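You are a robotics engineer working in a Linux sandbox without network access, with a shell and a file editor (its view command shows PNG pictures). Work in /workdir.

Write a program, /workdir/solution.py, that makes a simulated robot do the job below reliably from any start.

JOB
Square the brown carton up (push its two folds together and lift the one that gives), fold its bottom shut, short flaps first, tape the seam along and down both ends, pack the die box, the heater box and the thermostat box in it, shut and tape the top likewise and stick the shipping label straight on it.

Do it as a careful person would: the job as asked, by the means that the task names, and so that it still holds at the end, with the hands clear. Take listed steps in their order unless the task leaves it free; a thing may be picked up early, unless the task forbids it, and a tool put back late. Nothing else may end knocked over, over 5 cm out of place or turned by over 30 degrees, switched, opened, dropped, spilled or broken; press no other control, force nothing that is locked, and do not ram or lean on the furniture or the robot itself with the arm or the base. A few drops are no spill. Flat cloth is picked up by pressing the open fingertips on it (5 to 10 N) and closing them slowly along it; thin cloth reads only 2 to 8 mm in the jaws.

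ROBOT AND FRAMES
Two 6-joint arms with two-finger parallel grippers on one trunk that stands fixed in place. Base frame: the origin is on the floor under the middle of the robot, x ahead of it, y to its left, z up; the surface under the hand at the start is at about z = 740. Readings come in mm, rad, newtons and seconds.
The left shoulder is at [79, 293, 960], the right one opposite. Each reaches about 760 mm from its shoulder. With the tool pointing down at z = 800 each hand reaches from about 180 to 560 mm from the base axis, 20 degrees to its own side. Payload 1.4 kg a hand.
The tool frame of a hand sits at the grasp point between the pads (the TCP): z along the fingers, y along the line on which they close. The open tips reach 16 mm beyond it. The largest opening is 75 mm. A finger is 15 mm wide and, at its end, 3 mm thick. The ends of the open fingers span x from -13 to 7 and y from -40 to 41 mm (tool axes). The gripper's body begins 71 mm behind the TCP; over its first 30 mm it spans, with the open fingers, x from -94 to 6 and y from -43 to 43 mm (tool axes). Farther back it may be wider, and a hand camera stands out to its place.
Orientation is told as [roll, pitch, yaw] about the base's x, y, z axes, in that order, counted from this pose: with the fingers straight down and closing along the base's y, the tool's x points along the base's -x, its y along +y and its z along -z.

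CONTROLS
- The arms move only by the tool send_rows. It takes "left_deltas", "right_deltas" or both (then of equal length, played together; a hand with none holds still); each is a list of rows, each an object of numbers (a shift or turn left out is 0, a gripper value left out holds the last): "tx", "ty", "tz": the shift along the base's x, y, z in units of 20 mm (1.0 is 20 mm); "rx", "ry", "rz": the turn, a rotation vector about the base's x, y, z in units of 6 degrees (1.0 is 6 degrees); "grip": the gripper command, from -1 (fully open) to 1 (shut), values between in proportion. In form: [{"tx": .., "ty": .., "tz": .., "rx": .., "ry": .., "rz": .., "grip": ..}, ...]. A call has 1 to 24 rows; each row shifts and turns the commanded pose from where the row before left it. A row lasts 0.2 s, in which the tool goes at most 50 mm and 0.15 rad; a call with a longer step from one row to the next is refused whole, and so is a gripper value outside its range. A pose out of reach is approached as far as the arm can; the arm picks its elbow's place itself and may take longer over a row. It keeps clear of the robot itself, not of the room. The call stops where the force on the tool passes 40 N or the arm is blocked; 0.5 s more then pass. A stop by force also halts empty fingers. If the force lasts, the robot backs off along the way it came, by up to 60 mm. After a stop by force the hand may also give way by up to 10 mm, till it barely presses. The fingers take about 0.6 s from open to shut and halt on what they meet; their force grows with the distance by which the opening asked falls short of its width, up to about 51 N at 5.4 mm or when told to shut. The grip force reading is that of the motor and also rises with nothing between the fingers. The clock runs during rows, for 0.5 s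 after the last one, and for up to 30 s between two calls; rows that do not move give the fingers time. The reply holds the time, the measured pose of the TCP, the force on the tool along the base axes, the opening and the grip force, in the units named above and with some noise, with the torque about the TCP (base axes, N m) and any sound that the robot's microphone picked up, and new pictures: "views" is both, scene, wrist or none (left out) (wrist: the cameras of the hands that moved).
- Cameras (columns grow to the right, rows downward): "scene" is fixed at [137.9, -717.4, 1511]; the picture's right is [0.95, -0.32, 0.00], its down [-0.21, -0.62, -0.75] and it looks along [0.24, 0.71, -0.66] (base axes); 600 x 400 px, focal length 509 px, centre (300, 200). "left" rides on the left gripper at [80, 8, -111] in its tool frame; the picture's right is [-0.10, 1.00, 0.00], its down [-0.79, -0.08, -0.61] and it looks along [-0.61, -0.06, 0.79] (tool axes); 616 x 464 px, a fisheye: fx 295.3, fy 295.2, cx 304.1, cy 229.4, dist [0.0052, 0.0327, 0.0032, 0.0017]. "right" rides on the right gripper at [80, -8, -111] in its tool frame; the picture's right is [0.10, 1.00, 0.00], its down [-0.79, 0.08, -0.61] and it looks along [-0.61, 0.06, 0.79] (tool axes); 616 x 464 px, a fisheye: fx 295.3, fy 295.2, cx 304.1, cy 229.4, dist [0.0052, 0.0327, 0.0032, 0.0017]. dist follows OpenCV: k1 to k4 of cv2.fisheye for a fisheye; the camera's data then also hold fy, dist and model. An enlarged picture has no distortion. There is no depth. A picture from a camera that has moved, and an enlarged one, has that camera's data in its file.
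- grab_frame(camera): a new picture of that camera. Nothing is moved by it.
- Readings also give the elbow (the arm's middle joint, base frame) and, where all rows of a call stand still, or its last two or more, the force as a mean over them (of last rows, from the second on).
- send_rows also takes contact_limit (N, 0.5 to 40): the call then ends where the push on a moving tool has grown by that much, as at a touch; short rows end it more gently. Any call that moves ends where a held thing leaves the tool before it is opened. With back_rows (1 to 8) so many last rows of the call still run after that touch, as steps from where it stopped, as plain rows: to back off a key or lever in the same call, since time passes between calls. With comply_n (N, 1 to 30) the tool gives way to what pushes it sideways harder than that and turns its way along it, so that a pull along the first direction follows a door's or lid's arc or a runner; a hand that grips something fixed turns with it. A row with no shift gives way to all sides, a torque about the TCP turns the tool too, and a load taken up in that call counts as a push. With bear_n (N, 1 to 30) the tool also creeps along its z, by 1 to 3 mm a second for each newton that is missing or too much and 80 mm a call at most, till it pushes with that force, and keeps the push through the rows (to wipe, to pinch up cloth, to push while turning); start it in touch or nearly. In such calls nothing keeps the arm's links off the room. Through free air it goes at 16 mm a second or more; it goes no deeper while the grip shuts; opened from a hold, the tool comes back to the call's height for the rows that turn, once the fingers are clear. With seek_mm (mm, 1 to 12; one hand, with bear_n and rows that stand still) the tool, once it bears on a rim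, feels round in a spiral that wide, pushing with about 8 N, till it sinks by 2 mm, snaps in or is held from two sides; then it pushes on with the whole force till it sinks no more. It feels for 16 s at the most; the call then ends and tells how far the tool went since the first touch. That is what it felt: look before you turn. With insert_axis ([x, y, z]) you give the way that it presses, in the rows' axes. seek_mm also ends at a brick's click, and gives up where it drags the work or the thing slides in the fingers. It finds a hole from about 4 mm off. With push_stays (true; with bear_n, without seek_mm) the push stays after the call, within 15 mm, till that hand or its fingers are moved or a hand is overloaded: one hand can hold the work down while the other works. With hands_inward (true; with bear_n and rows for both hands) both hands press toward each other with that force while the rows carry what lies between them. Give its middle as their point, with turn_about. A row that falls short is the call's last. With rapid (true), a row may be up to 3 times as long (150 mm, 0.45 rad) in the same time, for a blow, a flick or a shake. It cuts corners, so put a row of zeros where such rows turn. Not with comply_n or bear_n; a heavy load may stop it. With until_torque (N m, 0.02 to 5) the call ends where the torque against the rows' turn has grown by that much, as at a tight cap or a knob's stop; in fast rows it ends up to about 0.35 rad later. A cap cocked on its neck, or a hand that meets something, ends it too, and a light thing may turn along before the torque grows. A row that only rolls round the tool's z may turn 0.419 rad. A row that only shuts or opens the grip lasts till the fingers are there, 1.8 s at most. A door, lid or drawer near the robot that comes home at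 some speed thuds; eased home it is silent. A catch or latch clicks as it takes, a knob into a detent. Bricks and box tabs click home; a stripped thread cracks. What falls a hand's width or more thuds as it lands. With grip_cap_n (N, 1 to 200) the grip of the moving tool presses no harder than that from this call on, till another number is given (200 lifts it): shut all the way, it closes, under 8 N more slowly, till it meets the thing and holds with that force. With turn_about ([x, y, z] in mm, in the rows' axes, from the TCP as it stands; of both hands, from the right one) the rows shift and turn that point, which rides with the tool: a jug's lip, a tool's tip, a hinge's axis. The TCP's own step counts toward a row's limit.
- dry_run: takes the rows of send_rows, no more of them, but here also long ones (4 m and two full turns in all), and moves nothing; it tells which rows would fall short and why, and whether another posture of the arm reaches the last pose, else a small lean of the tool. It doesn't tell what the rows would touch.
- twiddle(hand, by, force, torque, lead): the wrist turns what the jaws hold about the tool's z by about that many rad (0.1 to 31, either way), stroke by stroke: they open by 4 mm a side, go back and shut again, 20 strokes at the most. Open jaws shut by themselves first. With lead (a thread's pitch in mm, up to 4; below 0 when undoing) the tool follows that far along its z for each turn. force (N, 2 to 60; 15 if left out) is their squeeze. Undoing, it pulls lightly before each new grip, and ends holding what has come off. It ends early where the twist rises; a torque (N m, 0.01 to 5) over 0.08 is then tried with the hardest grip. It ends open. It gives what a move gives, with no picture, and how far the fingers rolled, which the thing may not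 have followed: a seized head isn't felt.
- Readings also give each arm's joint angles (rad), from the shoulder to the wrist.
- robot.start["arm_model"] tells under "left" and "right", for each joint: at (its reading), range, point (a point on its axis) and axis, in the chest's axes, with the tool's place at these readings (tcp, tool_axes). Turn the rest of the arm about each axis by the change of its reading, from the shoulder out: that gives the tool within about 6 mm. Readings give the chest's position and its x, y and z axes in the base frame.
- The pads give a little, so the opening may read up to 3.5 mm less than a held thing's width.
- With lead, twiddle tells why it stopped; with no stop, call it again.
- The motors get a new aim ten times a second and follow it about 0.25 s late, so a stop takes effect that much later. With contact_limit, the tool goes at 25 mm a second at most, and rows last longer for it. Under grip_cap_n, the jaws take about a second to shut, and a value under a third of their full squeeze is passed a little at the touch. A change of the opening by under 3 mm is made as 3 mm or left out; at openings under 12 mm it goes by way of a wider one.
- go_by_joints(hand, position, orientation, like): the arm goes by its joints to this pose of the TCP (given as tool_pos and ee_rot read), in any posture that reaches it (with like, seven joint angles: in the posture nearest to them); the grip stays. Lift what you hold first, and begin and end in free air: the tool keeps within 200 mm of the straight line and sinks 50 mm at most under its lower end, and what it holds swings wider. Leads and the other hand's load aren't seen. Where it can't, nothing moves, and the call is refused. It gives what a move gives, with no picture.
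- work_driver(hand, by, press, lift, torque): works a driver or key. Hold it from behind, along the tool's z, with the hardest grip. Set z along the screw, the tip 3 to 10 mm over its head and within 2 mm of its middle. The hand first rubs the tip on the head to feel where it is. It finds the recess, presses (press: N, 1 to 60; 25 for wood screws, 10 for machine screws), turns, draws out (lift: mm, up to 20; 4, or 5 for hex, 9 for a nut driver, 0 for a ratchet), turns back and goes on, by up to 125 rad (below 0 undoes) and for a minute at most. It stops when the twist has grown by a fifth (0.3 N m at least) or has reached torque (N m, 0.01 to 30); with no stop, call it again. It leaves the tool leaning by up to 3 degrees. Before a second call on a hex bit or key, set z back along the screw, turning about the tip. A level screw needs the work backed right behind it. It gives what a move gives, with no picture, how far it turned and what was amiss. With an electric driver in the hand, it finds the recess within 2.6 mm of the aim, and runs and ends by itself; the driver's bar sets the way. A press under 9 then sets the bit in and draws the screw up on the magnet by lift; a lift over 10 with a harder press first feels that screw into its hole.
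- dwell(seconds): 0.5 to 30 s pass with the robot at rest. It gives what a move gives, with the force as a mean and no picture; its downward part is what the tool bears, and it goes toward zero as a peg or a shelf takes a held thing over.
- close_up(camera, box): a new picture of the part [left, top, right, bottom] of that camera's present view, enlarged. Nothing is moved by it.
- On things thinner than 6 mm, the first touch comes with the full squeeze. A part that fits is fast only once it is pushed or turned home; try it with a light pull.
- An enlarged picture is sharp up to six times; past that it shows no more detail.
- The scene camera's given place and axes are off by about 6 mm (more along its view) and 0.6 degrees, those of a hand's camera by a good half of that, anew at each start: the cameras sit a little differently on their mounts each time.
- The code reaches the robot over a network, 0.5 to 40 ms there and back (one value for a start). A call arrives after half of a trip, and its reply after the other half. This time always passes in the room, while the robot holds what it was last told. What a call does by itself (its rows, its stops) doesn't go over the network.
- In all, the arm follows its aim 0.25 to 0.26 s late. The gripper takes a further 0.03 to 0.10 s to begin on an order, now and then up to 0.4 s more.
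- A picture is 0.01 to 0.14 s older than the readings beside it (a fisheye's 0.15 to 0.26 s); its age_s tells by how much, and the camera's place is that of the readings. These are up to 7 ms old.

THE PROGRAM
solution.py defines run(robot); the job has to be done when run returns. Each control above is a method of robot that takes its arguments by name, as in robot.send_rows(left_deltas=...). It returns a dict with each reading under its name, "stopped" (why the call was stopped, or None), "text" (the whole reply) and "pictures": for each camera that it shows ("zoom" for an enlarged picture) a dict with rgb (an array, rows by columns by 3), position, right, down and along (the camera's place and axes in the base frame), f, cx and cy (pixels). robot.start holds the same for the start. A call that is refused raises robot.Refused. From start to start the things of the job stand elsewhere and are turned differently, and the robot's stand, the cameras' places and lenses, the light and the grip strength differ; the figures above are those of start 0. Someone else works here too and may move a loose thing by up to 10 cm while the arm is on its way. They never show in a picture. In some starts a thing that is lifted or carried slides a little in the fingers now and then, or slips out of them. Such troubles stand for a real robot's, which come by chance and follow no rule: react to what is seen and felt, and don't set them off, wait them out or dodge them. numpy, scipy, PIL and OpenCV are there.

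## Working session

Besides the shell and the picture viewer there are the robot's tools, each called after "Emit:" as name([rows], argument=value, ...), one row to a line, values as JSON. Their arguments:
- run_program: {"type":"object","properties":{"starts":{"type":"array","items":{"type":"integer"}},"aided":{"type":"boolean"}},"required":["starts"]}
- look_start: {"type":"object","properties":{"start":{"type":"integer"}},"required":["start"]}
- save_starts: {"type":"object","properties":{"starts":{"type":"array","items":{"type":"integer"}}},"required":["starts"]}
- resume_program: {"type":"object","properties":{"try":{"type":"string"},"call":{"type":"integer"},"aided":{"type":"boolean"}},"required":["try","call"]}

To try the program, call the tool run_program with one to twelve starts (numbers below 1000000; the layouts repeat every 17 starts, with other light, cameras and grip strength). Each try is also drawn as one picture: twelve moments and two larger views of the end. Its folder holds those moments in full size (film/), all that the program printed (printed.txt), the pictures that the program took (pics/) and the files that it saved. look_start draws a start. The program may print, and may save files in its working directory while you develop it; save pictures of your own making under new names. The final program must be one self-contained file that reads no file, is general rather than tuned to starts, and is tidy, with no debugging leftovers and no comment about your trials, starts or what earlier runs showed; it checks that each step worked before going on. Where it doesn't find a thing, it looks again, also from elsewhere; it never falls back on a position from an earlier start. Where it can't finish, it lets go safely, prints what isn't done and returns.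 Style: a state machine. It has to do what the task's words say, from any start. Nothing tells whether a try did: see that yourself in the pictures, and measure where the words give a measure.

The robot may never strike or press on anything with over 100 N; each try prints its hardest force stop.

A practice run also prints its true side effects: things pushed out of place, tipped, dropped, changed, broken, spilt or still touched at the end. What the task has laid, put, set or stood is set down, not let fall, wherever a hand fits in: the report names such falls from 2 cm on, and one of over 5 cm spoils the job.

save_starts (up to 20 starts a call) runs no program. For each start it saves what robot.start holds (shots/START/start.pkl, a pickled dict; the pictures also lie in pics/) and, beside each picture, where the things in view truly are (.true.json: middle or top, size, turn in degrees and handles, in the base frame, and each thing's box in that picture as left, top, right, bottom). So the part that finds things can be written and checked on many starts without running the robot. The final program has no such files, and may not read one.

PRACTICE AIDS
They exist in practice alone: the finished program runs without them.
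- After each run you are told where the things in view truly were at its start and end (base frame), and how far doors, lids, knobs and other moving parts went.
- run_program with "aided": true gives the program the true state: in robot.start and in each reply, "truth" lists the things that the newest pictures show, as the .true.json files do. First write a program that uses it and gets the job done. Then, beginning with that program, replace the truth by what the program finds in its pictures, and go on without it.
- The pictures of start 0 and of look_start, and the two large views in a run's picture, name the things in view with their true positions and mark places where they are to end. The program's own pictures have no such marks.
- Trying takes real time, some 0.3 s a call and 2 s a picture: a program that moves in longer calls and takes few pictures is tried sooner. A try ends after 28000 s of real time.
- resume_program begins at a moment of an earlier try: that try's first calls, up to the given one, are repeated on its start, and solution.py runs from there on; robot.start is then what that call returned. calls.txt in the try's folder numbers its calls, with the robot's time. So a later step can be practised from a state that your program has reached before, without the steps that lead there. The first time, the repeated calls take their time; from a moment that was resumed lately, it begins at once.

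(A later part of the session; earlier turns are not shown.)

```bash
cd /workdir && cat src/a_geo.py src/b_arm.py
```

```text
import collections
import math

import cv2
import numpy as np
from scipy.spatial.transform import Rotation

EX, EY, EZ = np.eye(3)
FLAT = np.array([1.0, 1.0, 0.0])
DOWN = np.diag([-1.0, 1.0, -1.0])
HANDS = LEFT, RIGHT = ('left', 'right')
OTHER = {LEFT: RIGHT, RIGHT: LEFT}
TABLE = 740.0
TCP, TIP = np.zeros(3), 16*EZ
TOUCH = np.zeros(3)
CORNERS = np.array([(x, y, z) for x in (-1, 1) for y in (-1, 1) for z in (-1, 1)], float)


class Trouble(Exception):
    """A step did not work."""


def expect(condition, otherwise):
    if not condition:
        raise Trouble(otherwise)


def V(*values):
    return np.array(values, float)


def norm(v):
    return float(np.linalg.norm(v))


def unit(v):
    return v/np.linalg.norm(v, axis=-1, keepdims=True)


def dot(a, b):
    return (a*b).sum(-1)


def cross(a, b):
    return a[..., [1, 2, 0]]*b[..., [2, 0, 1]] - a[..., [2, 0, 1]]*b[..., [1, 2, 0]]


def sind(a):
    return np.sin(np.radians(a))


def cosd(a):
    return np.cos(np.radians(a))


def tand(a):
    return np.tan(np.radians(a))


def heading(v):
    return math.degrees(math.atan2(v[1], v[0]))


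def toward(degrees):
    return V(cosd(degrees), sind(degrees), 0)


def wrap(a, period=360.0):
    return (a + period/2) % period - period/2


def exp_rot(v):
    return cv2.Rodrigues(np.asarray(v, float))[0]


def log_rot(R):
    return Rotation.from_matrix(R).as_rotvec()


def rot(axis, degrees):
    return exp_rot(unit(axis)*math.radians(degrees))


def rz(degrees):
    return rot(EZ, degrees)


def frame(z, y=None, x=None):
    """Tool axes from the fingers' direction and a wish for the y or the x axis."""
    z = unit(z)
    x = unit(cross(y, z) if y is not None else x - z*(x @ z))
    return np.column_stack([x, cross(z, x), z])


def on_table(p):
    return V(p[0], p[1], TABLE)


# ---------------------------------------------------------------- the arms

def grid(*axes):
    """All combinations of these values, one in each row."""
    return np.stack(np.meshgrid(*axes, indexing='ij'), -1).reshape(-1, len(axes)).astype(float)


def turns(degrees):
    return Rotation.from_rotvec(np.outer(np.radians(degrees), EZ)).as_matrix()


class Arm:
    """Kinematics of one arm, and what it takes to make its soft joints arrive.

    Joint angles are those of the motors; the true arm differs from them by offset, and is shifted as a whole."""
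    UPPER, FORE, CRANK, WRIST, HAND = 264.0, math.hypot(245, 60), math.atan2(60, 245), 74.0, V(44, 0, 166.35)
    STIFFNESS = V(80, 80, 80, 10, 10, 10)
    FRICTION = V(6, 21, 19, 21, 17, 17)*1e-3
    TIPS, FINGERS, PALM, HAND_BALLS, LINKS = 8, 26, 36, 41, 12

    def __init__(self, hand, start):
        self.side = 1 if hand == LEFT else -1
        self.base = V(*start['chest position']) + V(60, 300*self.side, 0)
        self.low, self.high = np.delete(start['arm_model'][hand]['range'], 2, axis=0).T
        self.offset, self.shift = np.zeros(6), np.zeros(3)
        self.load, self.held, self.gap = None, np.zeros((0, 4)), 75.0
        self.sag, self.drag = np.zeros(6), self.FRICTION.copy()
        self.doubt = np.array([np.diag([10e-3, 0.3*f])**2 for f in self.FRICTION])

    def rest(self, q):
        """Takes this posture as both wanted and commanded."""
        self.q = self.believed = self.seen = self.command = q
        self.lean, self.effort, self.trim = np.zeros((3, 6))

    def plane(self, azimuth):
        c, s = np.cos(azimuth)[..., None], np.sin(azimuth)[..., None]
        return c*EX + s*EY, c*EY - s*EX

    def chain(self, q):
        """Shoulder, elbow, knuckle, wrist and TCP, the tool's axes and the six joint axes."""
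        q = (q + self.offset)[..., None]
        out, left = self.plane(-self.side*q[..., 0, 0])

        def link(angle):
            return np.sin(angle)*out + np.cos(angle)*EZ
        pitch = q[..., 1:4, :].sum(-2)
        shoulder = self.base + self.shift + 20*out
        elbow = shoulder + self.UPPER*link(q[..., 1, :])
        knuckle = elbow + self.FORE*link(q[..., 1, :] + q[..., 2, :] - self.CRANK)
        wrist = knuckle + self.WRIST*link(pitch)
        back = link(pitch + math.pi/2)
        z = np.sin(q[..., 4, :])*link(pitch) - self.side*np.cos(q[..., 4, :])*left
        x = np.cos(q[..., 5, :])*back - self.side*np.sin(q[..., 5, :])*cross(z, back)
        tcp = wrist + self.HAND[0]*x + self.HAND[2]*z
        axes = [-self.side*EZ + 0*z, left, left, left, -self.side*back, -self.side*z]
        return np.stack([shoulder, elbow, knuckle, wrist, tcp], -2), np.stack([x, cross(z, x), z], -1), np.stack(axes, -2)

    def pose(self, q):
        points, R, _ = self.chain(q)
        return points[..., 4, :], R

    def solve(self, p, R):
        """Joint angles for poses of the TCP, and by how many degrees they are within reach."""
        x, z = R[..., 0], R[..., 2]
        wrist = p - R @ self.HAND - self.base - self.shift
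        azimuth = np.arctan2(wrist[..., 1], wrist[..., 0])
        out, left = self.plane(azimuth)
        pitch = (np.arctan2(dot(z, out), z[..., 2]) + 1) % (2*math.pi) - 1
        back = np.cos(pitch)[..., None]*out - np.sin(pitch)[..., None]*EZ
        a, b = dot(wrist, out) - 20 - self.WRIST*np.sin(pitch), wrist[..., 2] - self.WRIST*np.cos(pitch)
        bend = np.arccos(np.clip((a*a + b*b - self.UPPER**2 - self.FORE**2)/(2*self.UPPER*self.FORE), -1, 1))
        lift = np.arctan2(a, b) - np.arctan2(self.FORE*np.sin(bend), self.UPPER + self.FORE*np.cos(bend))
        q = np.stack([-self.side*azimuth, lift, bend + self.CRANK, pitch - lift - bend - self.CRANK,
                      np.arccos(np.clip(-self.side*dot(z, left), -1, 1)),
                      -self.side*np.arctan2(dot(cross(back, x), z), dot(back, x))], -1) - self.offset
        return q, self.margin(q) - np.maximum(0, np.hypot(a, b) - self.UPPER - self.FORE)

    def margin(self, q):
        """Degrees to the joints' ends, to the stretched elbow and to the wrist over the shoulder."""
        lift, bend, pitch = q[..., 1], q[..., 2] - self.CRANK, q[..., 1:4].sum(-1)
        reach = 20 + self.UPPER*np.sin(lift) + self.FORE*np.sin(lift + bend) + self.WRIST*np.sin(pitch)
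        ends = np.degrees(np.minimum(q - self.low, self.high - q).min(-1))
        return np.minimum(np.minimum(ends, np.degrees(bend) - 15), (reach - 90)/3)

    def levers(self, q, point):
        """How a point of the tool moves with each joint."""
        points, R, axes = self.chain(q)
        return cross(axes, points[4] + R @ point - np.vstack([self.base, points[[0, 1, 2, 3, 3]]]))

    def windup(self, q, force, point):
        """How far the joints must be wound up to bear the load and exert this force at a point of the tool."""
        torque = self.levers(q, point) @ force
        if self.load is not None:
            torque = torque + self.load[0]*self.levers(q, self.load[1])[:, 2]
        return torque/1000/self.STIFFNESS

    def aim(self, q, effort):
        """The posture to command so that the joints come to q."""
        self.lean = np.clip(self.lean + (q - self.believed)/0.004, -1, 1)
        self.q = self.believed = q
        self.effort = effort
        self.command = np.clip(q + self.sag + self.lean*self.drag + effort, self.low + 0.01, self.high - 0.01)
        self.command[2] = max(self.command[2], self.CRANK + 0.1)
        return self.command

    def observe(self, q):
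        """In free air: learns each joint's sag and friction (a Kalman filter) from where it came to rest."""
        moved, wound = q - self.seen, self.command - q - self.effort
        for j in range(6):
            P = self.doubt[j] + np.diag([2e-3 + 0.01*min(1.0, norm(moved)), 3e-4])**2
            if abs(self.lean[j]) > 0.95 and moved[j]*self.lean[j] > 0.006:
                H = V(1, np.sign(self.lean[j]))
                gain = P @ H/(H @ P @ H + 4e-3**2)
                step = gain*np.clip(wound[j] - self.sag[j] - H[1]*self.drag[j], -0.04, 0.04)
                self.sag[j] += step[0]
                self.drag[j] = np.clip(self.drag[j] + step[1], 0.4*self.FRICTION[j], 2*self.FRICTION[j])
                P = P - np.outer(gain, H @ P)
            self.doubt[j] = P
        self.sag = np.clip(self.sag, wound - 1.2*self.drag, wound + 1.2*self.drag)
        self.lean = np.clip((wound - self.sag)/self.drag, -1, 1)
        self.believed = self.seen = q

    def steer(self, q, normals, point, gain):
        """In touch: winds the joints up against the error that lies across these directions."""
        error = self.q - q
        if len(normals):
            N = self.levers(self.q, point) @ np.array(normals).T
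            give = N/self.STIFFNESS[:, None]
            error = error - give @ np.linalg.solve(N.T @ give, N.T @ error)
        self.trim = self.trim + gain*error

    def spheres(self, q, gap=None):
        """Centres and radii of balls that cover the arm, the hand and what it holds; the fingertips come first."""
        half = (self.gap if gap is None else gap)/2
        fingers = [(x, s*(half + r - 1), z, r) for z, xs, r in (
            (12, (-3, 2), 4), (-2, (-11, 0), 6), (-18, (-22, -2), 8), (-35, (-38, -21, -4), 10), (-53, (-72, -50, -28, -7), 13))
            for x in xs for s in (-1, 1)]
        body = [(x, y, -84, 14) for x in (-80, -56, -32, -8) for y in (-29, 29)] + [(-80, 0, -84, 14), (-8, 0, -84, 14)]
        rest = [(-44, 0, -115, 31), (-44, 0, -145, 33), (20, 0, -115, 10), (50, 0, -120, 10), (90, 0, -121, 20)]
        local = np.vstack([fingers + body + rest, self.held])
        points, R, axes = self.chain(q)
        shoulder, elbow, knuckle, wrist, tcp = (points[..., k, :] for k in range(5))
        crank = elbow + 60*unit(cross(knuckle - elbow, axes[..., 2, :]))
        links = [wrist, wrist + 45*self.side*axes[..., 4, :], knuckle] + [knuckle + s*(crank - knuckle) for s in (0.25, 0.5, 0.75, 1)]
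        links += [elbow + s*(shoulder - elbow) for s in (0, 0.25, 0.5, 0.75, 1)]
        centres = np.concatenate([tcp[..., None, :] + local[:, :3] @ np.swapaxes(R, -1, -2), np.stack(links, -2)], -2)
        return centres, np.concatenate([local[:, 3], [38, 33, 42, 38, 38, 45, 50, 48, 40, 40, 40, 45]])


class Goal:
    """Where a point of the tool is to go, with the tool's axes and the opening; any push means that it touches."""

    def __init__(self, at=None, R=None, gap=None, push=None, point=TIP, q=None):
        self.at, self.R, self.gap, self.point, self.q = at, R, gap, point, q
        self.touch = push is not None
        self.push = push if self.touch else np.zeros(3)


class Rig:
    """Both arms: turns goals into rows and keeps the readings."""

    def __init__(self, robot):
        self.robot, self.now, self.heard = robot, robot.start, ''
        self.arm, self.nominal = ({h: Arm(h, robot.start) for h in HANDS} for _ in range(2))
        self.sent, self.adrift = {}, set()
        for h in HANDS:
            self.rest(h)

    def rest(self, h):
        self.arm[h].rest(self.joints(h))
        self.sent[h] = self.reading(h)

    def realign(self):
        """After a stop the commanded pose isn't known for sure; a move by the joints, in free air, sets it anew."""
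        for h in sorted(self.adrift):
            self.adrift.remove(h)
            p, R = self.sent[h]
            self.call('go_by_joints', hand=h, position=p.tolist(), orientation=Rotation.from_matrix(R @ DOWN).as_euler('xyz').tolist(),
                      like=list(self.now[h + '_joint angles']))
            self.arm[h].observe(self.joints(h))

    def call(self, name, **arguments):
        try:
            reply = getattr(self.robot, name)(**arguments)
        except self.robot.Refused as why:
            raise Trouble(f'the robot refused: {why}') from why
        if 'left_tool_pos' in reply:
            self.now = reply
        self.heard += ''.join(line for line in reply['text'].split('\n') if line.startswith('heard'))
        return reply

    def reading(self, h):
        return V(*self.now[h + '_tool_pos']), Rotation.from_euler('xyz', self.now[h + '_ee_rot']).as_matrix() @ DOWN

    def joints(self, h):
        return self.nominal[h].solve(*self.reading(h))[0]

    def pose(self, h):
        return self.arm[h].pose(self.joints(h))

    def where(self, h, point=TIP):
        p, R = self.pose(h)
        return p + R @ point

    def wanted(self, h, point=TIP):
        p, R = self.arm[h].pose(self.arm[h].q)
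        return p + R @ point, R

    def gap(self, h):
        return self.now[h + '_finger_gap']

    def leg(self, h, goal, speed, turn):
        """Number of rows to a goal, and the joints as a function of the share of the way."""
        arm = self.arm[h]
        q0, (p0, R0) = arm.q, self.wanted(h, goal.point)
        if goal.q is not None:
            p, R = arm.pose(q0 + np.linspace(0, 1, 6)[:, None]*(goal.q - q0))
            way = np.linalg.norm(np.diff(p + R @ goal.point, axis=0), axis=1).max()*5
            swing = max(norm(log_rot(b @ a.T)) for a, b in zip(R, R[1:]))*5
            return max(way/speed, math.degrees(max(swing, np.abs(goal.q - q0).max()/1.5))/turn)/0.2, lambda s: q0 + s*(goal.q - q0)
        shift = np.zeros(3) if goal.at is None else goal.at - p0
        swing = np.zeros(3) if goal.R is None else log_rot(goal.R @ R0.T)

        def joints(s):
            R = exp_rot(s*swing) @ R0
            q, margin = arm.solve(p0 + s*shift - R @ goal.point, R)
            self.margin = min(self.margin, margin)
            return np.clip(q, arm.low + 0.02, arm.high - 0.02)
        return max(norm(shift)/speed, math.degrees(norm(swing))/turn)/0.2, joints

    def move(self, speed=230, turn=40, hold=0, settle=0, cap=None, **ways):
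        """Moves the named hands through their goals, in step; with settle, till they are that near (mm)."""
        ways = {h: w if isinstance(w, list) else [w] for h, w in ways.items() if w}
        rows = {h: [] for h in ways}
        self.margin = 90.0
        last = max(map(len, ways.values())) - 1
        for k in range(last + 1):
            goals = {h: w[min(k, len(w) - 1)] for h, w in ways.items()}
            legs = {h: self.leg(h, g, speed, turn) for h, g in goals.items()}
            length = max(leg[0] for leg in legs.values())
            head, tail = [0.5]*int(k == 0 and length > 1.5), [0.6, 0.25]*(k == last)
            steps = head + [1.0]*max(k < last, math.ceil(length - sum(head + tail) - 0.05)) + tail
            effort = {h: self.arm[h].effort for h in ways}
            for h, g in goals.items():
                self.arm[h].trim = self.arm[h].trim*g.touch
            for s in np.cumsum(steps)/sum(steps):
                aims = {}
                for h, g in goals.items():
                    arm, q = self.arm[h], legs[h][1](s)
                    wound = (1 - s)*effort[h] + s*(arm.windup(q, g.push, g.point) + arm.trim)
                    aims[h] = self.nominal[h].pose(arm.aim(q, wound))
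                self.add_rows(rows, aims, goals)
        self.send({h: r + [{'tx': 0.0}]*hold for h, r in rows.items()}, **({'grip_cap_n': cap} if cap else {}))
        free = [h for h, g in goals.items() if not g.touch]
        for h in goals:
            if h in free and h not in self.adrift:
                self.arm[h].observe(self.joints(h))
            self.arm[h].seen = self.joints(h)
        for _ in range(3*bool(settle)):
            off = {h: Goal(point=goals[h].point) for h in free
                   if norm(self.where(h, goals[h].point) - self.wanted(h, goals[h].point)[0]) > settle}
            if off:
                self.move(**off)

    def steer(self, h, normals=(), point=TIP, gain=0.6):
        self.arm[h].steer(self.joints(h), normals, point, gain)

    def add_rows(self, rows, aims, goals):
        steps = {h: np.concatenate([(p - self.sent[h][0])/20, np.degrees(log_rot(R @ self.sent[h][1].T))/6])
                 for h, (p, R) in aims.items()}
        parts = math.ceil(max(max(norm(s[:3])/2.48, norm(s[3:])/1.42, 1e-6) for s in steps.values()))
        for h, step in steps.items():
            row = dict(zip(('tx', 'ty', 'tz', 'rx', 'ry', 'rz'), map(float, step/parts)))
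            if goals[h].gap is not None:
                row['grip'] = float(np.clip(1 - goals[h].gap/37.5, -1, 1))
            rows[h] += [row]*parts
            self.sent[h] = aims[h]

    def send(self, rows, **options):
        for i in range(0, len(next(iter(rows.values()))), 24):
            reply = self.call('send_rows', **{h + '_deltas': r[i:i + 24] for h, r in rows.items()}, **options)
            for h in HANDS:
                self.arm[h].gap = self.gap(h)
            if reply['stopped'] or 'out of reach' in reply['text']:
                for h in rows:
                    self.rest(h)
                self.adrift |= set(rows)
                raise Trouble(f"the {' and '.join(rows)} hand was stopped: {reply['stopped'] or 'out of reach'}")
```

```bash
cd /workdir && cat src/c_things.py src/d_space.py
```

```text
# ---------------------------------------------------------------- the things

class Block:
    """A box, or a cylinder about its third axis; its paint tells how it looks."""
    RING = np.array([(cosd(a), sind(a), z) for a in range(0, 360, 18) for z in (-1, 1)])

    def __init__(self, centre, size, paint=None, axes=np.eye(3), hull=CORNERS):
        self.centre, self.half, self.paint, self.axes, self.hull = V(*centre), V(*size)/2, paint, axes, hull

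    def corners(self):
        return self.centre + (self.hull*self.half) @ self.axes.T

    def placed(self, p, R):
        return Block(p + R @ self.centre, 2*self.half, self.paint, R @ self.axes, self.hull)

    def distance(self, points):
        d = np.abs((points - self.centre) @ self.axes)
        if self.hull is self.RING:
            d[..., 0], d[..., 1] = np.hypot(d[..., 0], d[..., 1]), 0
        d = d - self.half
        return np.linalg.norm(np.maximum(d, 0), axis=-1) + np.minimum(d.max(-1), 0)


class Thing:
    """Something that rests on the table. Its state x is its place, its heading and what else may vary, each with a doubt.

    Its form is a list of blocks; where that is in doubt, forms lists those it may have. It looks the same after a turn by period;
    enough is the share of its edges that a picture has to show."""

    def __init__(self, form, period=360, enough=0.5, doubt=(15, 15, 10), weight=2.4):
        self.form, self.forms, self.period, self.enough, self.weight = form, [], period, enough, weight
        self.doubt, self.x, self.raised = V(*doubt), np.zeros(len(doubt)), 0.0

    @property
    def place(self):
        return on_table(self.x)

    @property
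    def axes(self):
        return rz(self.x[2])

    def blocks(self, x=None):
        x = self.x if x is None else x
        return [part.placed(on_table(x) + self.raised*EZ, rz(x[2])) for part in self.form]

    def corners(self, x=None):
        return np.vstack([block.corners() for block in self.blocks(x)])

    def balls(self):
        """Centres and radii of balls that fill it, in its own axes."""
        found = []
        for part in self.form:
            radius = min(part.half.min(), 15)
            if radius > 5:
                points = grid(*(np.linspace(radius - half, half - radius, math.ceil(half/radius - 0.3)) for half in part.half))
                points = part.centre + points @ part.axes.T
                found += [(*p, radius + 2) for p in points[part.distance(points) < 5 - radius]]
        return np.array(found).reshape(-1, 4)


class Held(Thing):
    """Something in the fingers, with its origin and axes as they should be; x is its shift and turn in the tool's axes."""

    def __init__(self, form, origin, axes, tcp, R, doubt):
        super().__init__(form, doubt=doubt)
        self.frames = origin, axes, tcp, R

    def pose(self, x):
        origin, axes, tcp, R = self.frames
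        turn = exp_rot(R @ np.radians(x[3:]))
        return tcp + R @ x[:3] + turn @ (origin - tcp), turn @ axes

    def blocks(self, x=None):
        return [part.placed(*self.pose(self.x if x is None else x)) for part in self.form]


Form = collections.namedtuple('Form', 'lying lower_shut upper_shut')


class Carton(Thing):
    """The carton. x also holds the angle between its walls, and those of the upper flaps: short -x, +x, long -y, +y.

    Where it lies, the upper flaps are those at its own -y."""
    LONG, SHORT, WALL, FLAP, CARD = 200.0, 140.0, 101.0, 70.0, 4.0
    CREASES = 47, 47, 51, 51
    LYING, STANDING, BOTTOM_UP = Form(True, False, False), Form(False, False, False), Form(False, False, True)
    ON_ITS_SIDE, OPEN, SHUT = Form(True, True, False), Form(False, True, False), Form(False, True, True)

    def __init__(self):
        super().__init__(self.LYING, 180, 0.4, (15, 15, 10, 0, 0, 0, 0, 0))
        self.x[3] = 2.0

    def middle(self, x=None):
        """The middle of the walls."""
        x = self.x if x is None else x
        if self.form.lying:
            return on_table(x) + (self.CARD + self.SHORT/2*abs(sind(x[3])))*EZ
        return on_table(x) + (52 if self.form.lower_shut else 121)*EZ

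    @property
    def top(self):
        return self.middle() + 53*EZ

    @property
    def flat(self):
        return self.form.lying and self.x[3] < 15

    def reach(self):
        """Half its length and half its width on the table."""
        return V(170 if self.flat else 104, 121 if self.form.lying else 74)

    def crease(self, flap):
        """The middle of an upper flap's crease, and the way from there across the standing carton."""
        inward = (1, -1)[flap % 2]*toward(self.x[2] + self.x[3]*(flap > 1))
        return self.middle() - ((self.LONG, self.SHORT)[flap > 1] + self.CARD)/2*inward + self.CREASES[flap]*EZ, inward

    def blocks(self, x=None):
        x = self.x if x is None else x
        slant, parts = toward(x[3]), []
        for k, (along, width, across, depth) in enumerate([(slant, self.SHORT, EX, self.LONG)]*2 + [(EX, self.LONG, slant, self.SHORT)]*2):
            side = (-1, 1)[k % 2]
            out = cross(along, EZ)*side*(1 if k < 2 else -1)
            middle = side*depth/2*across + self.CARD/2*out
            parts.append(Block(middle, (width + 4, self.CARD, self.WALL), 'card', np.column_stack([along, out, EZ])))
            for end, angle in ((1, 90 if self.form.upper_shut else x[4 + k]), (-1, 90*self.form.lower_shut)):
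                flap = cosd(angle)*end*EZ - sind(angle)*out
                parts.append(Block(middle + self.CREASES[k]*end*EZ + self.FLAP/2*flap, (width - 5, self.CARD, self.FLAP), 'card',
                                   np.column_stack([along, cross(flap, along), flap])))
        R = rz(x[2]) @ rot(EX, 90) if self.form.lying else rz(x[2])
        return [part.placed(self.middle(x), R) for part in parts]


BOXES = {'heater box': [Block((0, 0, 18), (115, 46, 36)), Block((0, 0, 36), (115, 46, 0.1), 'pale'),
                        Block((0, 0, 36), (96, 30, 0.1), 'ink')],
         'die box': [Block((0, 0, 20), (110, 52, 40), 'green')], 'thermostat box': [Block((0, 0, 19), (62, 46, 38), 'orange')]}
GUN = [Block((-86.7, -18.5, 29), (127, 20, 29), 'red'), Block((36.4, 9.2, 29), (106, 106, 48), 'orange', hull=Block.RING),
       Block((36.4, 9.2, 54), (74, 74, 1), 'hub', hull=Block.RING), Block((141, -50, 29), (25, 25, 52), 'dark', hull=Block.RING),
       Block((100, -35, 29), (80, 30, 48), None, rz(-20))]
TAPE = [GUN[1], Block((141, -50, 29), (25, 25, 48), 'orange', hull=Block.RING), Block((116, -30, 29), (83, 1, 48), 'orange', rz(-47))]
FEEDER = [Block((0, 30.3, 36.5), (119, 109, 73), 'dark'), Block((0, 0, 75), (76, 114, 0.2), 'white')]
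LABEL = [Block((0, 0, 0), (76, 114, 0.2), 'white')]
SHEET = [Block((0, 0, 0), (420, 306, 1)), Block((101, -95, 1), (97, 68, 1), 'card'),
         Block((-97, -101, 1), (92, 70, 1), 'card', hull=Block.RING), Block((-45, 0, 1), (84, 62, 1), 'card', hull=Block.RING)]
LEAFLET = [part.placed(V(0, -20, 132), rot(EX, 60)) for part in SHEET]
FINGER = np.array([(6, 0, 16), (6, 3, 16), (-7, 0, 16), (6, 0, -10), (-18, 0, -10), (6, 8, -10)], float)


def things_of_the_job():
    things = {'carton': Carton(), 'label feeder': Thing(FEEDER), 'tape gun': Thing(GUN)}
    return things | {name: Thing(form, 180, 0.65, weight=1.5) for name, form in reversed(BOXES.items())}


# ---------------------------------------------------------------- free space

class Space:
    """Plans the arms' ways among the things that are known."""

    def __init__(self, rig):
        self.rig, self.arm, self.things = rig, rig.arm, {}
        chest = V(*rig.now['chest position'])
        self.body = [Block(chest - 400*EZ, (392, 1100, 600)), Block(chest - 260*EZ, (216, 1000, 600))]
        self.room_parts = [Block((500, 0, TABLE - 200), (2000, 3000, 400))]
        self.random = np.random.default_rng(0)

    def blocks(self, without=()):
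        return [block for name, thing in self.things.items() if name not in without for block in thing.blocks()]

    def distance(self, points, without=()):
        """From each point to the nearest thing."""
        return np.min([block.distance(points) for block in self.blocks(without)], 0)

    def clearance(self, h, q, gap=None, without=(), touching=(), tips=True):
        """Least distance from an arm in these postures to the things, the table and the robot's body.

        The things without are left out; those that it is touching don't count for the fingers, nor does anything for loose tips."""
        centres, radii = self.arm[h].spheres(q, gap)
        parts = [(self.body, slice(3 - Arm.LINKS)), (self.blocks([*without, *touching]) + self.room_parts, slice(0 if tips else Arm.TIPS, None)),
                 ([block for name in touching for block in self.things[name].blocks()], slice(Arm.FINGERS, None))]
        return np.min([(block.distance(centres[..., balls, :]) - radii[balls]).min(-1) for blocks, balls in parts for block in blocks], 0)

    def apart(self, left, right, gaps=(None, None)):
        """Least distance between the arms in these postures."""
        (a, ra), (b, rb) = self.arm[LEFT].spheres(left, gaps[0]), self.arm[RIGHT].spheres(right, gaps[1])
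        square = dot(a, a)[..., :, None] + dot(b, b)[..., None, :] - 2*a @ np.swapaxes(b, -1, -2)
        return (np.sqrt(np.maximum(square, 0)) - ra[:, None] - rb).min((-1, -2))

    def room(self, moving, gap=None):
        """Clearance of the moving arms, also from each other."""
        q = {h: moving.get(h, self.arm[h].q) for h in HANDS}
        least = self.apart(q[LEFT], q[RIGHT]) - 25
        for h in moving:
            least = np.minimum(least, self.clearance(h, q[h]))
        return least

    def free(self, start, end, need):
        """Is the straight way by the joints clear? Near its ends less room will do."""
        n = 2 + int(max(np.abs(end[h] - start[h]).max() for h in end)/0.05)
        s = np.linspace(0, 1, n)
        room = self.room({h: start[h] + s[:, None]*(end[h] - start[h]) for h in end})
        steps = np.arange(n)
        return bool((room >= np.minimum(need, np.minimum(room[0] + 3*steps, room[-1] + 3*steps[::-1]) - 2)).all())

    def route(self, h, end):
        """Postures that lead one arm to a posture."""
        arm = self.arm[h]
        start = arm.q
        for need in (25, 12):
            if self.free({h: start}, {h: end}, need):
                return [end]
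            share = self.random.uniform(size=(600, 1))
            vias = start + share*(end - start) + self.random.normal(size=(600, 6))*0.35*self.random.uniform(0.3, 1.5, (600, 1))
            vias = vias[arm.margin(vias) > 10]
            vias = vias[self.room({h: vias}) > need + 10]
            vias = sorted(vias, key=lambda q: norm(q - start) + norm(q - end))[:80]
            first, second = [], []
            for via in vias:
                there, onward = self.free({h: start}, {h: via}, need), self.free({h: via}, {h: end}, need)
                if there and onward:
                    return [via, end]
                first += [via]*there
                second += [via]*onward
            pairs = sorted(((a, b) for a in first[:12] for b in second[:12]), key=lambda pair: norm(pair[0] - pair[1]))
            for a, b in pairs[:40]:
                if self.free({h: a}, {h: b}, need):
                    return [a, b, end]
        return None

    def travel(self, gaps={}, **ends):
        """Takes the named arms to these postures: together if that is clear, else one by one."""
        ends = {h: q for h, q in ends.items() if np.abs(q - self.arm[h].q).max() > 0.005 or h in gaps}
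        if ends and self.free({h: self.arm[h].q for h in ends}, ends, 25):
            return self.rig.move(**{h: Goal(q=q, gap=gaps.get(h)) for h, q in ends.items()})
        while ends:
            for h in ends:
                way = self.route(h, ends[h]) if self.room({h: ends[h]}) > -15 else None
                if way is not None:
                    self.rig.move(**{h: [Goal(q=q, gap=gaps.get(h)) for q in way]})
                    del ends[h]
                    break
            else:
                raise Trouble(f"no free way for the {' or '.join(ends)} arm")

    def rate(self, h, at, R, point=TIP, **how):
        """How well poses are reached: the lesser of the joints' margin (degrees) and the clearance (mm)."""
        q, margin = self.arm[h].solve(at - R @ point, R)
        return np.minimum(margin, self.clearance(h, q, **how) + 5)

    def approach(self, **goals):
        """Takes the named hands to goals in free air."""
        self.travel({h: goal.gap for h, goal in goals.items() if goal.gap is not None},
                    **{h: self.posture(h, goal.at, goal.R, goal.point) for h, goal in goals.items()})

    def posture(self, h, at, R, point=TIP):
        q, margin = self.arm[h].solve(at - R @ point, R)
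        if margin < -5:
            raise Trouble(f'out of reach for the {h} arm')
        return q

    def hiding(self, h, q, eye, points):
        """The share of these points that an arm hides from a camera."""
        centres, radii = self.arm[h].spheres(q)
        sight, offset = unit(points - eye), centres - eye
        along = offset @ sight.T
        hit = (dot(offset, offset)[..., None] - along**2 < (radii[:, None] + 8)**2) & (along < np.linalg.norm(points - eye, axis=1))
        return hit.any(-2).mean(-1)

    def make_way(self, eye, points, hands=HANDS, berth=0):
        """Takes the arms out of a camera's sight of these points, and at least a berth away from them."""
        ends = {}
        for h in hands:
            arm = self.arm[h]
            turns = (0, 20) if h == LEFT else (-100, -80, -60, -40, -20, 0, 20)
            q = np.radians([(turn, lift, bend, np.clip(pitch - lift - bend, -70, 70), 90, 0) for turn in turns
                            for lift in (-40, -20, 0, 20) for bend in (60, 80, 100, 120) for pitch in (120, 160)])
            q[:, 5] = np.clip(arm.q[5], -0.8, 0.8)
            q = np.vstack([arm.q, q])
            near = np.linalg.norm((arm.spheres(q)[0] - points.mean(0))*FLAT, axis=-1).min(1) < berth
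            cost = np.abs(q - arm.q).max(1) + 12*self.hiding(h, q, eye, points) + 10*near
            ends[h] = q[np.argmin(cost + 20*((self.room({h: q}) < 30) | (arm.margin(q) < 8)))]
        self.travel(**ends)
```

```bash
cd /workdir && cat src/e_see.py
```

```text
# ---------------------------------------------------------------- seeing

def ramp(value, low, high):
    return np.clip((value - low)/(high - low), 0, 1)


def disc(radius):
    return cv2.getStructuringElement(cv2.MORPH_ELLIPSE, (2*max(1, round(radius)) + 1,)*2)


def sample(image, uv):
    uv = (uv - 0.5).astype(np.float32)
    return cv2.remap(image, uv[..., 0], uv[..., 1], cv2.INTER_LINEAR, borderMode=cv2.BORDER_CONSTANT)


def fill(image, uv, value):
    cv2.fillConvexPoly(image, cv2.convexHull(np.round(np.clip(uv - 0.5, -3e3, 3e3)*8).astype(np.int32)), value, shift=3)


def white_of(picture):
    """The colour of the pale room in a wide picture."""
    rgb = cv2.blur(picture['rgb'], (5, 5))[::4, ::4].reshape(-1, 3).astype(float)
    rgb = rgb[(rgb.sum(1) > 250) & (rgb.max(1) < 250) & (np.ptp(rgb, axis=1) < 0.25*rgb.max(1))]
    return np.median(rgb/rgb.mean(1, keepdims=True), 0)*np.median(rgb.mean(1))


class View:
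    """A picture without distortion. Its camera truly sits off its given place by error: a shift, and a turn about pivot."""
    CHROMA = {'card': (0.19, 0.21, 0.3, 0.7), 'orange': (0.41, 0.35, 0.58, 0.8), 'red': (0.62, 0.02, 0.3, 0.7),
              'hub': (0.62, 0.02, 0.3, 0.7), 'green': (-0.72, 0.47, 0.25, 0.65)}

    def __init__(self, picture, white, unknowns):
        self.eye = self.pivot = V(*picture['position'])
        self.error, self.doubt, self.gain = np.zeros(6), np.zeros(6), np.zeros((6, unknowns))
        self.axes = np.array([picture['right'], picture['down'], picture['along']], float)
        self.f, self.centre = picture['f'], V(picture['cx'], picture['cy'])
        rgb = picture['rgb']
        if picture.get('model') == 'fisheye':
            lens = np.array([[picture['f'], 0, picture['cx'] - 0.5], [0, picture['fy'], picture['cy'] - 0.5], [0, 0, 1]])
            self.f, self.centre = 260.0, V(400, 260)
            plain = np.array([[self.f, 0, 399.5], [0, self.f, 259.5], [0, 0, 1]])
            maps = cv2.fisheye.initUndistortRectifyMap(lens, V(*picture['dist']), np.eye(3), plain, (800, 520), cv2.CV_32FC1)
            rgb = cv2.remap(rgb, *maps, cv2.INTER_LINEAR)
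        self.rgb = cv2.GaussianBlur(rgb.astype(np.float32), (0, 0), 0.8)/white.astype(np.float32)
        self.grey, self.maps = self.rgb.mean(2), {}
        top = self.rgb.max(2) + 0.03
        self.chroma = np.dstack([self.rgb[..., 0] - self.rgb[..., 1], self.rgb[..., 1] - self.rgb[..., 2]])/top[..., None]
        robot = (self.grey < 0.5) & (np.abs(cv2.blur(self.chroma, (5, 5))).sum(2) < 0.25) | (top < 0.2)
        self.shown = 1 - cv2.dilate(cv2.morphologyEx(robot.astype(np.float32), cv2.MORPH_OPEN, disc(4)), disc(2))
        self.whole = cv2.erode((self.grey > 0.005).astype(np.float32), disc(3))

    def paint(self, name):
        """How much each pixel looks like this paint, from 0 to 1; pale is the brightness with the print taken out."""
        if name not in self.maps:
            if name in self.CHROMA:
                a, b, low, high = self.CHROMA[name]
                share, off = self.chroma @ V(a, b)/(a*a + b*b), np.abs(self.chroma @ V(-b, a))/(a*a + b*b)
                image = ramp(share, low, high)*ramp(off/np.maximum(share, 0.5), 0.45, 0.25)
            elif name == 'dark':
                image = ramp(self.grey, 0.62, 0.42)*ramp(np.abs(self.chroma).sum(2), 0.4, 0.3)
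            elif name == 'white':
                image = ramp(self.grey, 0.6, 0.95)
            elif name == 'pale':
                image = np.log(cv2.morphologyEx(self.grey, cv2.MORPH_CLOSE, disc(4)) + 0.05)/0.1
            else:
                colourless = cv2.erode((np.abs(cv2.blur(self.chroma, (5, 5))).sum(2) < 0.22).astype(np.float32), disc(3))
                image = ramp(self.paint('pale') - np.log(self.grey + 0.05)/0.1, 0.8, 2.5)*colourless
            self.maps[name] = image.astype(np.float32)
        return self.maps[name]

    def visible(self, name):
        return self.shown*self.whole if name in self.CHROMA else self.whole

    def local(self, points, error=None):
        error = self.error if error is None else error
        return ((points - self.pivot - error[:3]) @ exp_rot(error[3:]) + self.pivot - self.eye) @ self.axes.T

    def project(self, points, error=None):
        d = self.local(points, error)
        return self.centre + self.f*d[..., :2]/np.maximum(d[..., 2:], 5.0)

    def hide(self, centres, radii):
        """Leaves out what lies behind these balls."""
        for (u, v), d, radius in zip(self.project(centres), self.local(centres), radii):
            if d[2] > 1.3*radius and max(abs(u), abs(v)) < 3000:
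                cv2.circle(self.whole, (round(u), round(v)), round(self.f*radius*norm(d)/d[2]**2), 0, -1)

    def bare(self, blocks):
        """Marks the pixels that these blocks don't cover."""
        image = np.ones_like(self.whole)
        for block in blocks:
            if self.local(block.corners())[:, 2].min() > 15:
                fill(image, self.project(block.corners()), 0)
        return image

    def chart(self, name, points, bare):
        """Whether a paint shows (0.5) or not (-0.5) at a grid of points; 0 where that can't be told."""
        uv = self.project(points)
        image = sample(self.paint(name), uv)
        if name == 'pale':
            image = ramp(image - cv2.GaussianBlur(image, (0, 0), 2.5), -0.3, 0.4)
        elif name == 'ink':
            image = ramp(cv2.GaussianBlur(image, (0, 0), 1.1), 0, 0.25)
        return np.minimum(image - 0.5, 0.5*sample(bare, uv))*sample(self.visible(name), uv)

    def outline(self, blocks):
        """Points on the edges that should show: corners between which each lies, the share of the way, its paint."""
        corners = [block.corners() for block in blocks]
        first = np.cumsum([0] + [len(c) for c in corners])
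        uv, depth = self.project(np.vstack(corners)), self.local(np.vstack(corners))[:, 2]
        names = [block.paint != 'ink' and depth[first[k]:first[k + 1]].min() > 15 and block.paint for k, block in enumerate(blocks)]
        codes = np.zeros(self.grey.shape, np.float32)
        for k in np.argsort([-norm(c.max(0)*EZ + c.mean(0)*FLAT - self.eye) for c in corners]):
            if names[k]:
                fill(codes, uv[first[k]:first[k + 1]], names.index(names[k]) + 1)
        found = []
        for k, name in enumerate(names):
            if not name:
                continue
            hull = first[k] + cv2.convexHull(uv[first[k]:first[k + 1]].astype(np.float32), returnPoints=False)[:, 0]
            for a, b in zip(hull, np.roll(hull, -1)):
                n = min(60, round(norm(uv[b] - uv[a])/7))
                found += [(a, b, (i + 0.5)/n, names.index(name)) for i in range(n)]
        if not found:
            return None
        a, b, share, paint = map(np.array, zip(*found))
        way = unit(uv[b] - uv[a])
        at, normal = uv[a] + share[:, None]*(uv[b] - uv[a]), way[:, ::-1]*V(1, -1)
        inner, outer = sample(codes, at[:, None] + V(-1.5, 3)[:, None]*normal[:, None]).T
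        keep = (np.abs(inner - paint - 1) < 0.3) & (np.abs(outer - paint - 1) > 0.7) | (inner + outer == 0)
        return (a[keep], b[keep], share[keep], normal[keep], np.array(names, object)[paint[keep]]) if keep.any() else None

    def edges(self, at, normal, paints, reach):
        """How far along its normal each edge is seen, how clearly, and whether its place is in sight."""
        steps = np.arange(-reach - 3, reach + 4)
        grid = at[:, None] + steps[:, None]*normal[:, None]
        step, sight = np.zeros((2, len(at), 2*reach + 1))
        for name in set(paints):
            rows = paints == name
            profile, shown = sample(self.paint(name), grid[rows]), sample(self.visible(name), grid[rows])
            windows = np.lib.stride_tricks.sliding_window_view
            change = windows(profile, 7, 1) @ V(0.25, 0.35, 0.4, 0, -0.4, -0.35, -0.25)
            sight[rows] = windows(shown, 7, 1).min(2)
            step[rows] = (np.tanh(change) if name == 'pale' else change)*(sight[rows] > 0.9)
        best = np.argmax(step*(1 - 0.5*(steps[3:-3]/reach)**2), 1).clip(1, 2*reach - 1)
        before, peak, after = (step[np.arange(len(at)), best + k] for k in (-1, 0, 1))
        offset = best - reach + np.clip(0.5*(after - before)/np.maximum(2*peak - before - after, 1e-3), -1, 1)
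        return offset, ramp(peak, 0.25, 0.55), sight[:, reach] > 0.9


class Fit:
    """Adjusts the states of things, and the cameras' errors, till the things' edges lie on those seen.

    reach: how far (mm) an edge is sought in each round. match: the share of the edges in sight that lie right."""

    def __init__(self, views, things, bias, spread, reach=(25, 15, 8, 5, 3, 3), starts=None, trust=1.0, guess=None):
        self.things, self.cuts = things, np.cumsum([len(thing.x) for thing in things])[:-1]
        start = np.concatenate(starts or [thing.x for thing in things])
        doubt = np.concatenate([thing.doubt for thing in things])/trust
        free, root = np.flatnonzero(doubt), np.linalg.cholesky(spread)
        size = len(free) + len(bias) + 6*len(views)
        to_state, to_bias = np.eye(len(start))[:, free]*doubt[free] @ np.eye(size)[:len(free)], root @ np.eye(size)[len(free):][:len(bias)]
        to_error = [view.gain @ to_bias + view.doubt[:, None]*np.eye(size)[size - 6*k - 6:][:6] for k, view in enumerate(views)]
        change = np.zeros(size) if guess is None else np.linalg.lstsq(to_bias, guess - bias, rcond=None)[0]
        for mm in reach:
            x = start + to_state @ change
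            blocks, points = self.blocks(x), self.corners(x)
            varied = [self.corners(x + 0.2*np.eye(len(x))[j]) for j in free]
            H, g, tally = np.eye(size), -change, np.full(3, 1e-6)
            for view, gain in zip(views, to_error):
                view.error = view.gain @ bias + gain @ change
                outline = view.outline(blocks)
                if outline is None:
                    continue
                a, b, share, normal, paints = outline

                def places(points, error=None):
                    uv = view.project(points, error)
                    return uv[a] + share[:, None]*(uv[b] - uv[a])
                at, scale = places(points), np.median(view.local(points[a])[:, 2])/view.f
                offset, clear, sight = view.edges(at, normal, paints, int(np.clip(mm/scale, 3, 45)))
                moved = [(places(other) - at)/0.2 for other in varied]
                moved += [(places(points, view.error + step) - at)/step.max() for step in np.diag([0.2]*3 + [1e-3]*3)]
                J, offset = dot(np.array(moved), normal).T @ np.vstack([to_state[free], gain])*scale, offset*scale
                worth, trial = clear*min(1.0, 7*scale/25)/(0.5 + 0.5*scale)**2, np.zeros(size)
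                for tolerance in (0.6*mm, 0.3*mm + 0.3, 0.15*mm + 0.6):
                    weight = worth/(1 + ((offset - J @ trial)/tolerance)**2)
                    trial = np.linalg.solve(np.eye(size) + J.T*weight @ J, J.T @ (weight*offset))
                H, g = H + J.T*weight @ J, g + J.T @ (weight*offset)
                tally += ((clear > 0.3) & (np.abs(offset) < 1.5 + scale) & sight).sum(), sight.sum(), len(sight)
            change = change + np.linalg.solve(H, g)
        left = np.linalg.inv(H)
        self.states, self.bias = np.split(start + to_state @ change, self.cuts), bias + to_bias @ change
        self.spread, self.doubt = to_bias @ left @ to_bias.T, np.sqrt(np.diag(to_state @ left @ to_state.T))
        self.matched, self.match, self.sight = tally[0], tally[0]/tally[1], tally[1]/tally[2]

    def blocks(self, x):
        return [block for thing, state in zip(self.things, np.split(x, self.cuts)) for block in thing.blocks(state)]

    def corners(self, x):
        return np.vstack([block.corners() for block in self.blocks(x)])


def marks_of(blocks):
    """For each paint of a shape: points that show it, and the corners of the blocks that have it."""
    blocks, groups = [block for block in blocks if block.paint and block.half[:2].max() > 20], []
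    for paint in dict.fromkeys(block.paint for block in blocks):
        own, inside = [block for block in blocks if block.paint == paint], []
        for block in own:
            share = block.hull[::1 if block.hull is CORNERS else 3]*np.maximum(0, block.half - 3 - 0.05*block.half.max())
            over = [other for other in blocks if other.paint not in (paint, 'ink') and other.centre[2] > block.centre[2]]
            inside += [p for p in block.centre + np.vstack([share, share*V(0.35, 0.8, 1), share*V(0.85, 0.2, 1)]) @ block.axes.T
                       if all(other.distance(p*FLAT + other.centre*EZ) > 0 for other in over)]
        groups.append((paint, np.array(inside)[::1 + len(inside)//100], np.vstack([block.corners() for block in own])))
    return groups


def round_about(corners, back):
    """Points just outside the outline of these corners, as seen from this direction."""
    rim = corners[cv2.convexHull((corners @ frame(back, y=EY)[:, :2]).astype(np.float32), returnPoints=False)[:, 0]]
    return np.vstack([a + np.linspace(0, 1, 2 + int(norm(b - a)/30))[:-1, None]*(b - a) + (5 + 0.06*norm(a*FLAT))*unit(cross(b - a, back))
                      for a, b in zip(rim, np.roll(rim, -1, 0))])


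def likely_states(view, thing, low, high, covered, step=5):
    """States between two corners of the table in which a thing's paints show, with their scores; the best first."""
    x = thing.x*(np.arange(len(thing.x)) > 2)
    groups, charts, bare = marks_of(thing.blocks(x)), {}, view.bare(covered)
    pad = int(1.06*np.linalg.norm(thing.corners(x)*FLAT, axis=1).max())//step + 3
    xs, ys = (np.arange(low[k]//step - pad, high[k]//step + pad + 1)*step for k in range(2))
    cells, size = grid(xs, ys, (0,)).reshape(len(xs), len(ys), 3), (len(xs) - 2*pad, len(ys) - 2*pad)
    aim = view.eye + view.axes[2]*(view.eye[2] - TABLE)/max(0.3, -view.axes[2, 2])
    back = unit(view.eye - on_table(np.clip(aim[:2], low + 150, high - 150)))

    def share(paint, points):
        total = np.zeros(size, np.float32)
        for i, j, z in np.round(points/V(step, step, 6)).astype(int) + (pad, pad, 0):
            if (paint, z) not in charts:
                charts[paint, z] = view.chart(paint, cells + 6*z*EZ, bare)
            total += charts[paint, z][i:i + size[0], j:j + size[1]]
        return total/len(points)

    def score(R):
        shares = [share(paint, inside @ R.T) for paint, inside, _ in groups]
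        shares += [-share(paint, round_about(corners @ R.T, back)) for paint, _, corners in groups if paint != 'ink']
        return np.mean(shares, 0) + np.min(shares, 0)
    headings = thing.x[2] + np.arange(-thing.period/2, thing.period/2, 6 if pad > 25 else 12)
    scores, found = np.array([score(R) for R in turns(headings)]), []
    for _ in range(4):
        k, i, j = np.unravel_index(np.argmax(scores), scores.shape)
        found.append((np.concatenate([[xs[pad + i], ys[pad + j], headings[k]], x[3:]]), float(scores[k, i, j])))
        scores[np.abs(wrap(headings - headings[k], thing.period)) < 25, max(0, i - 6):i + 7, max(0, j - 6):j + 7] = -1
    return found
```

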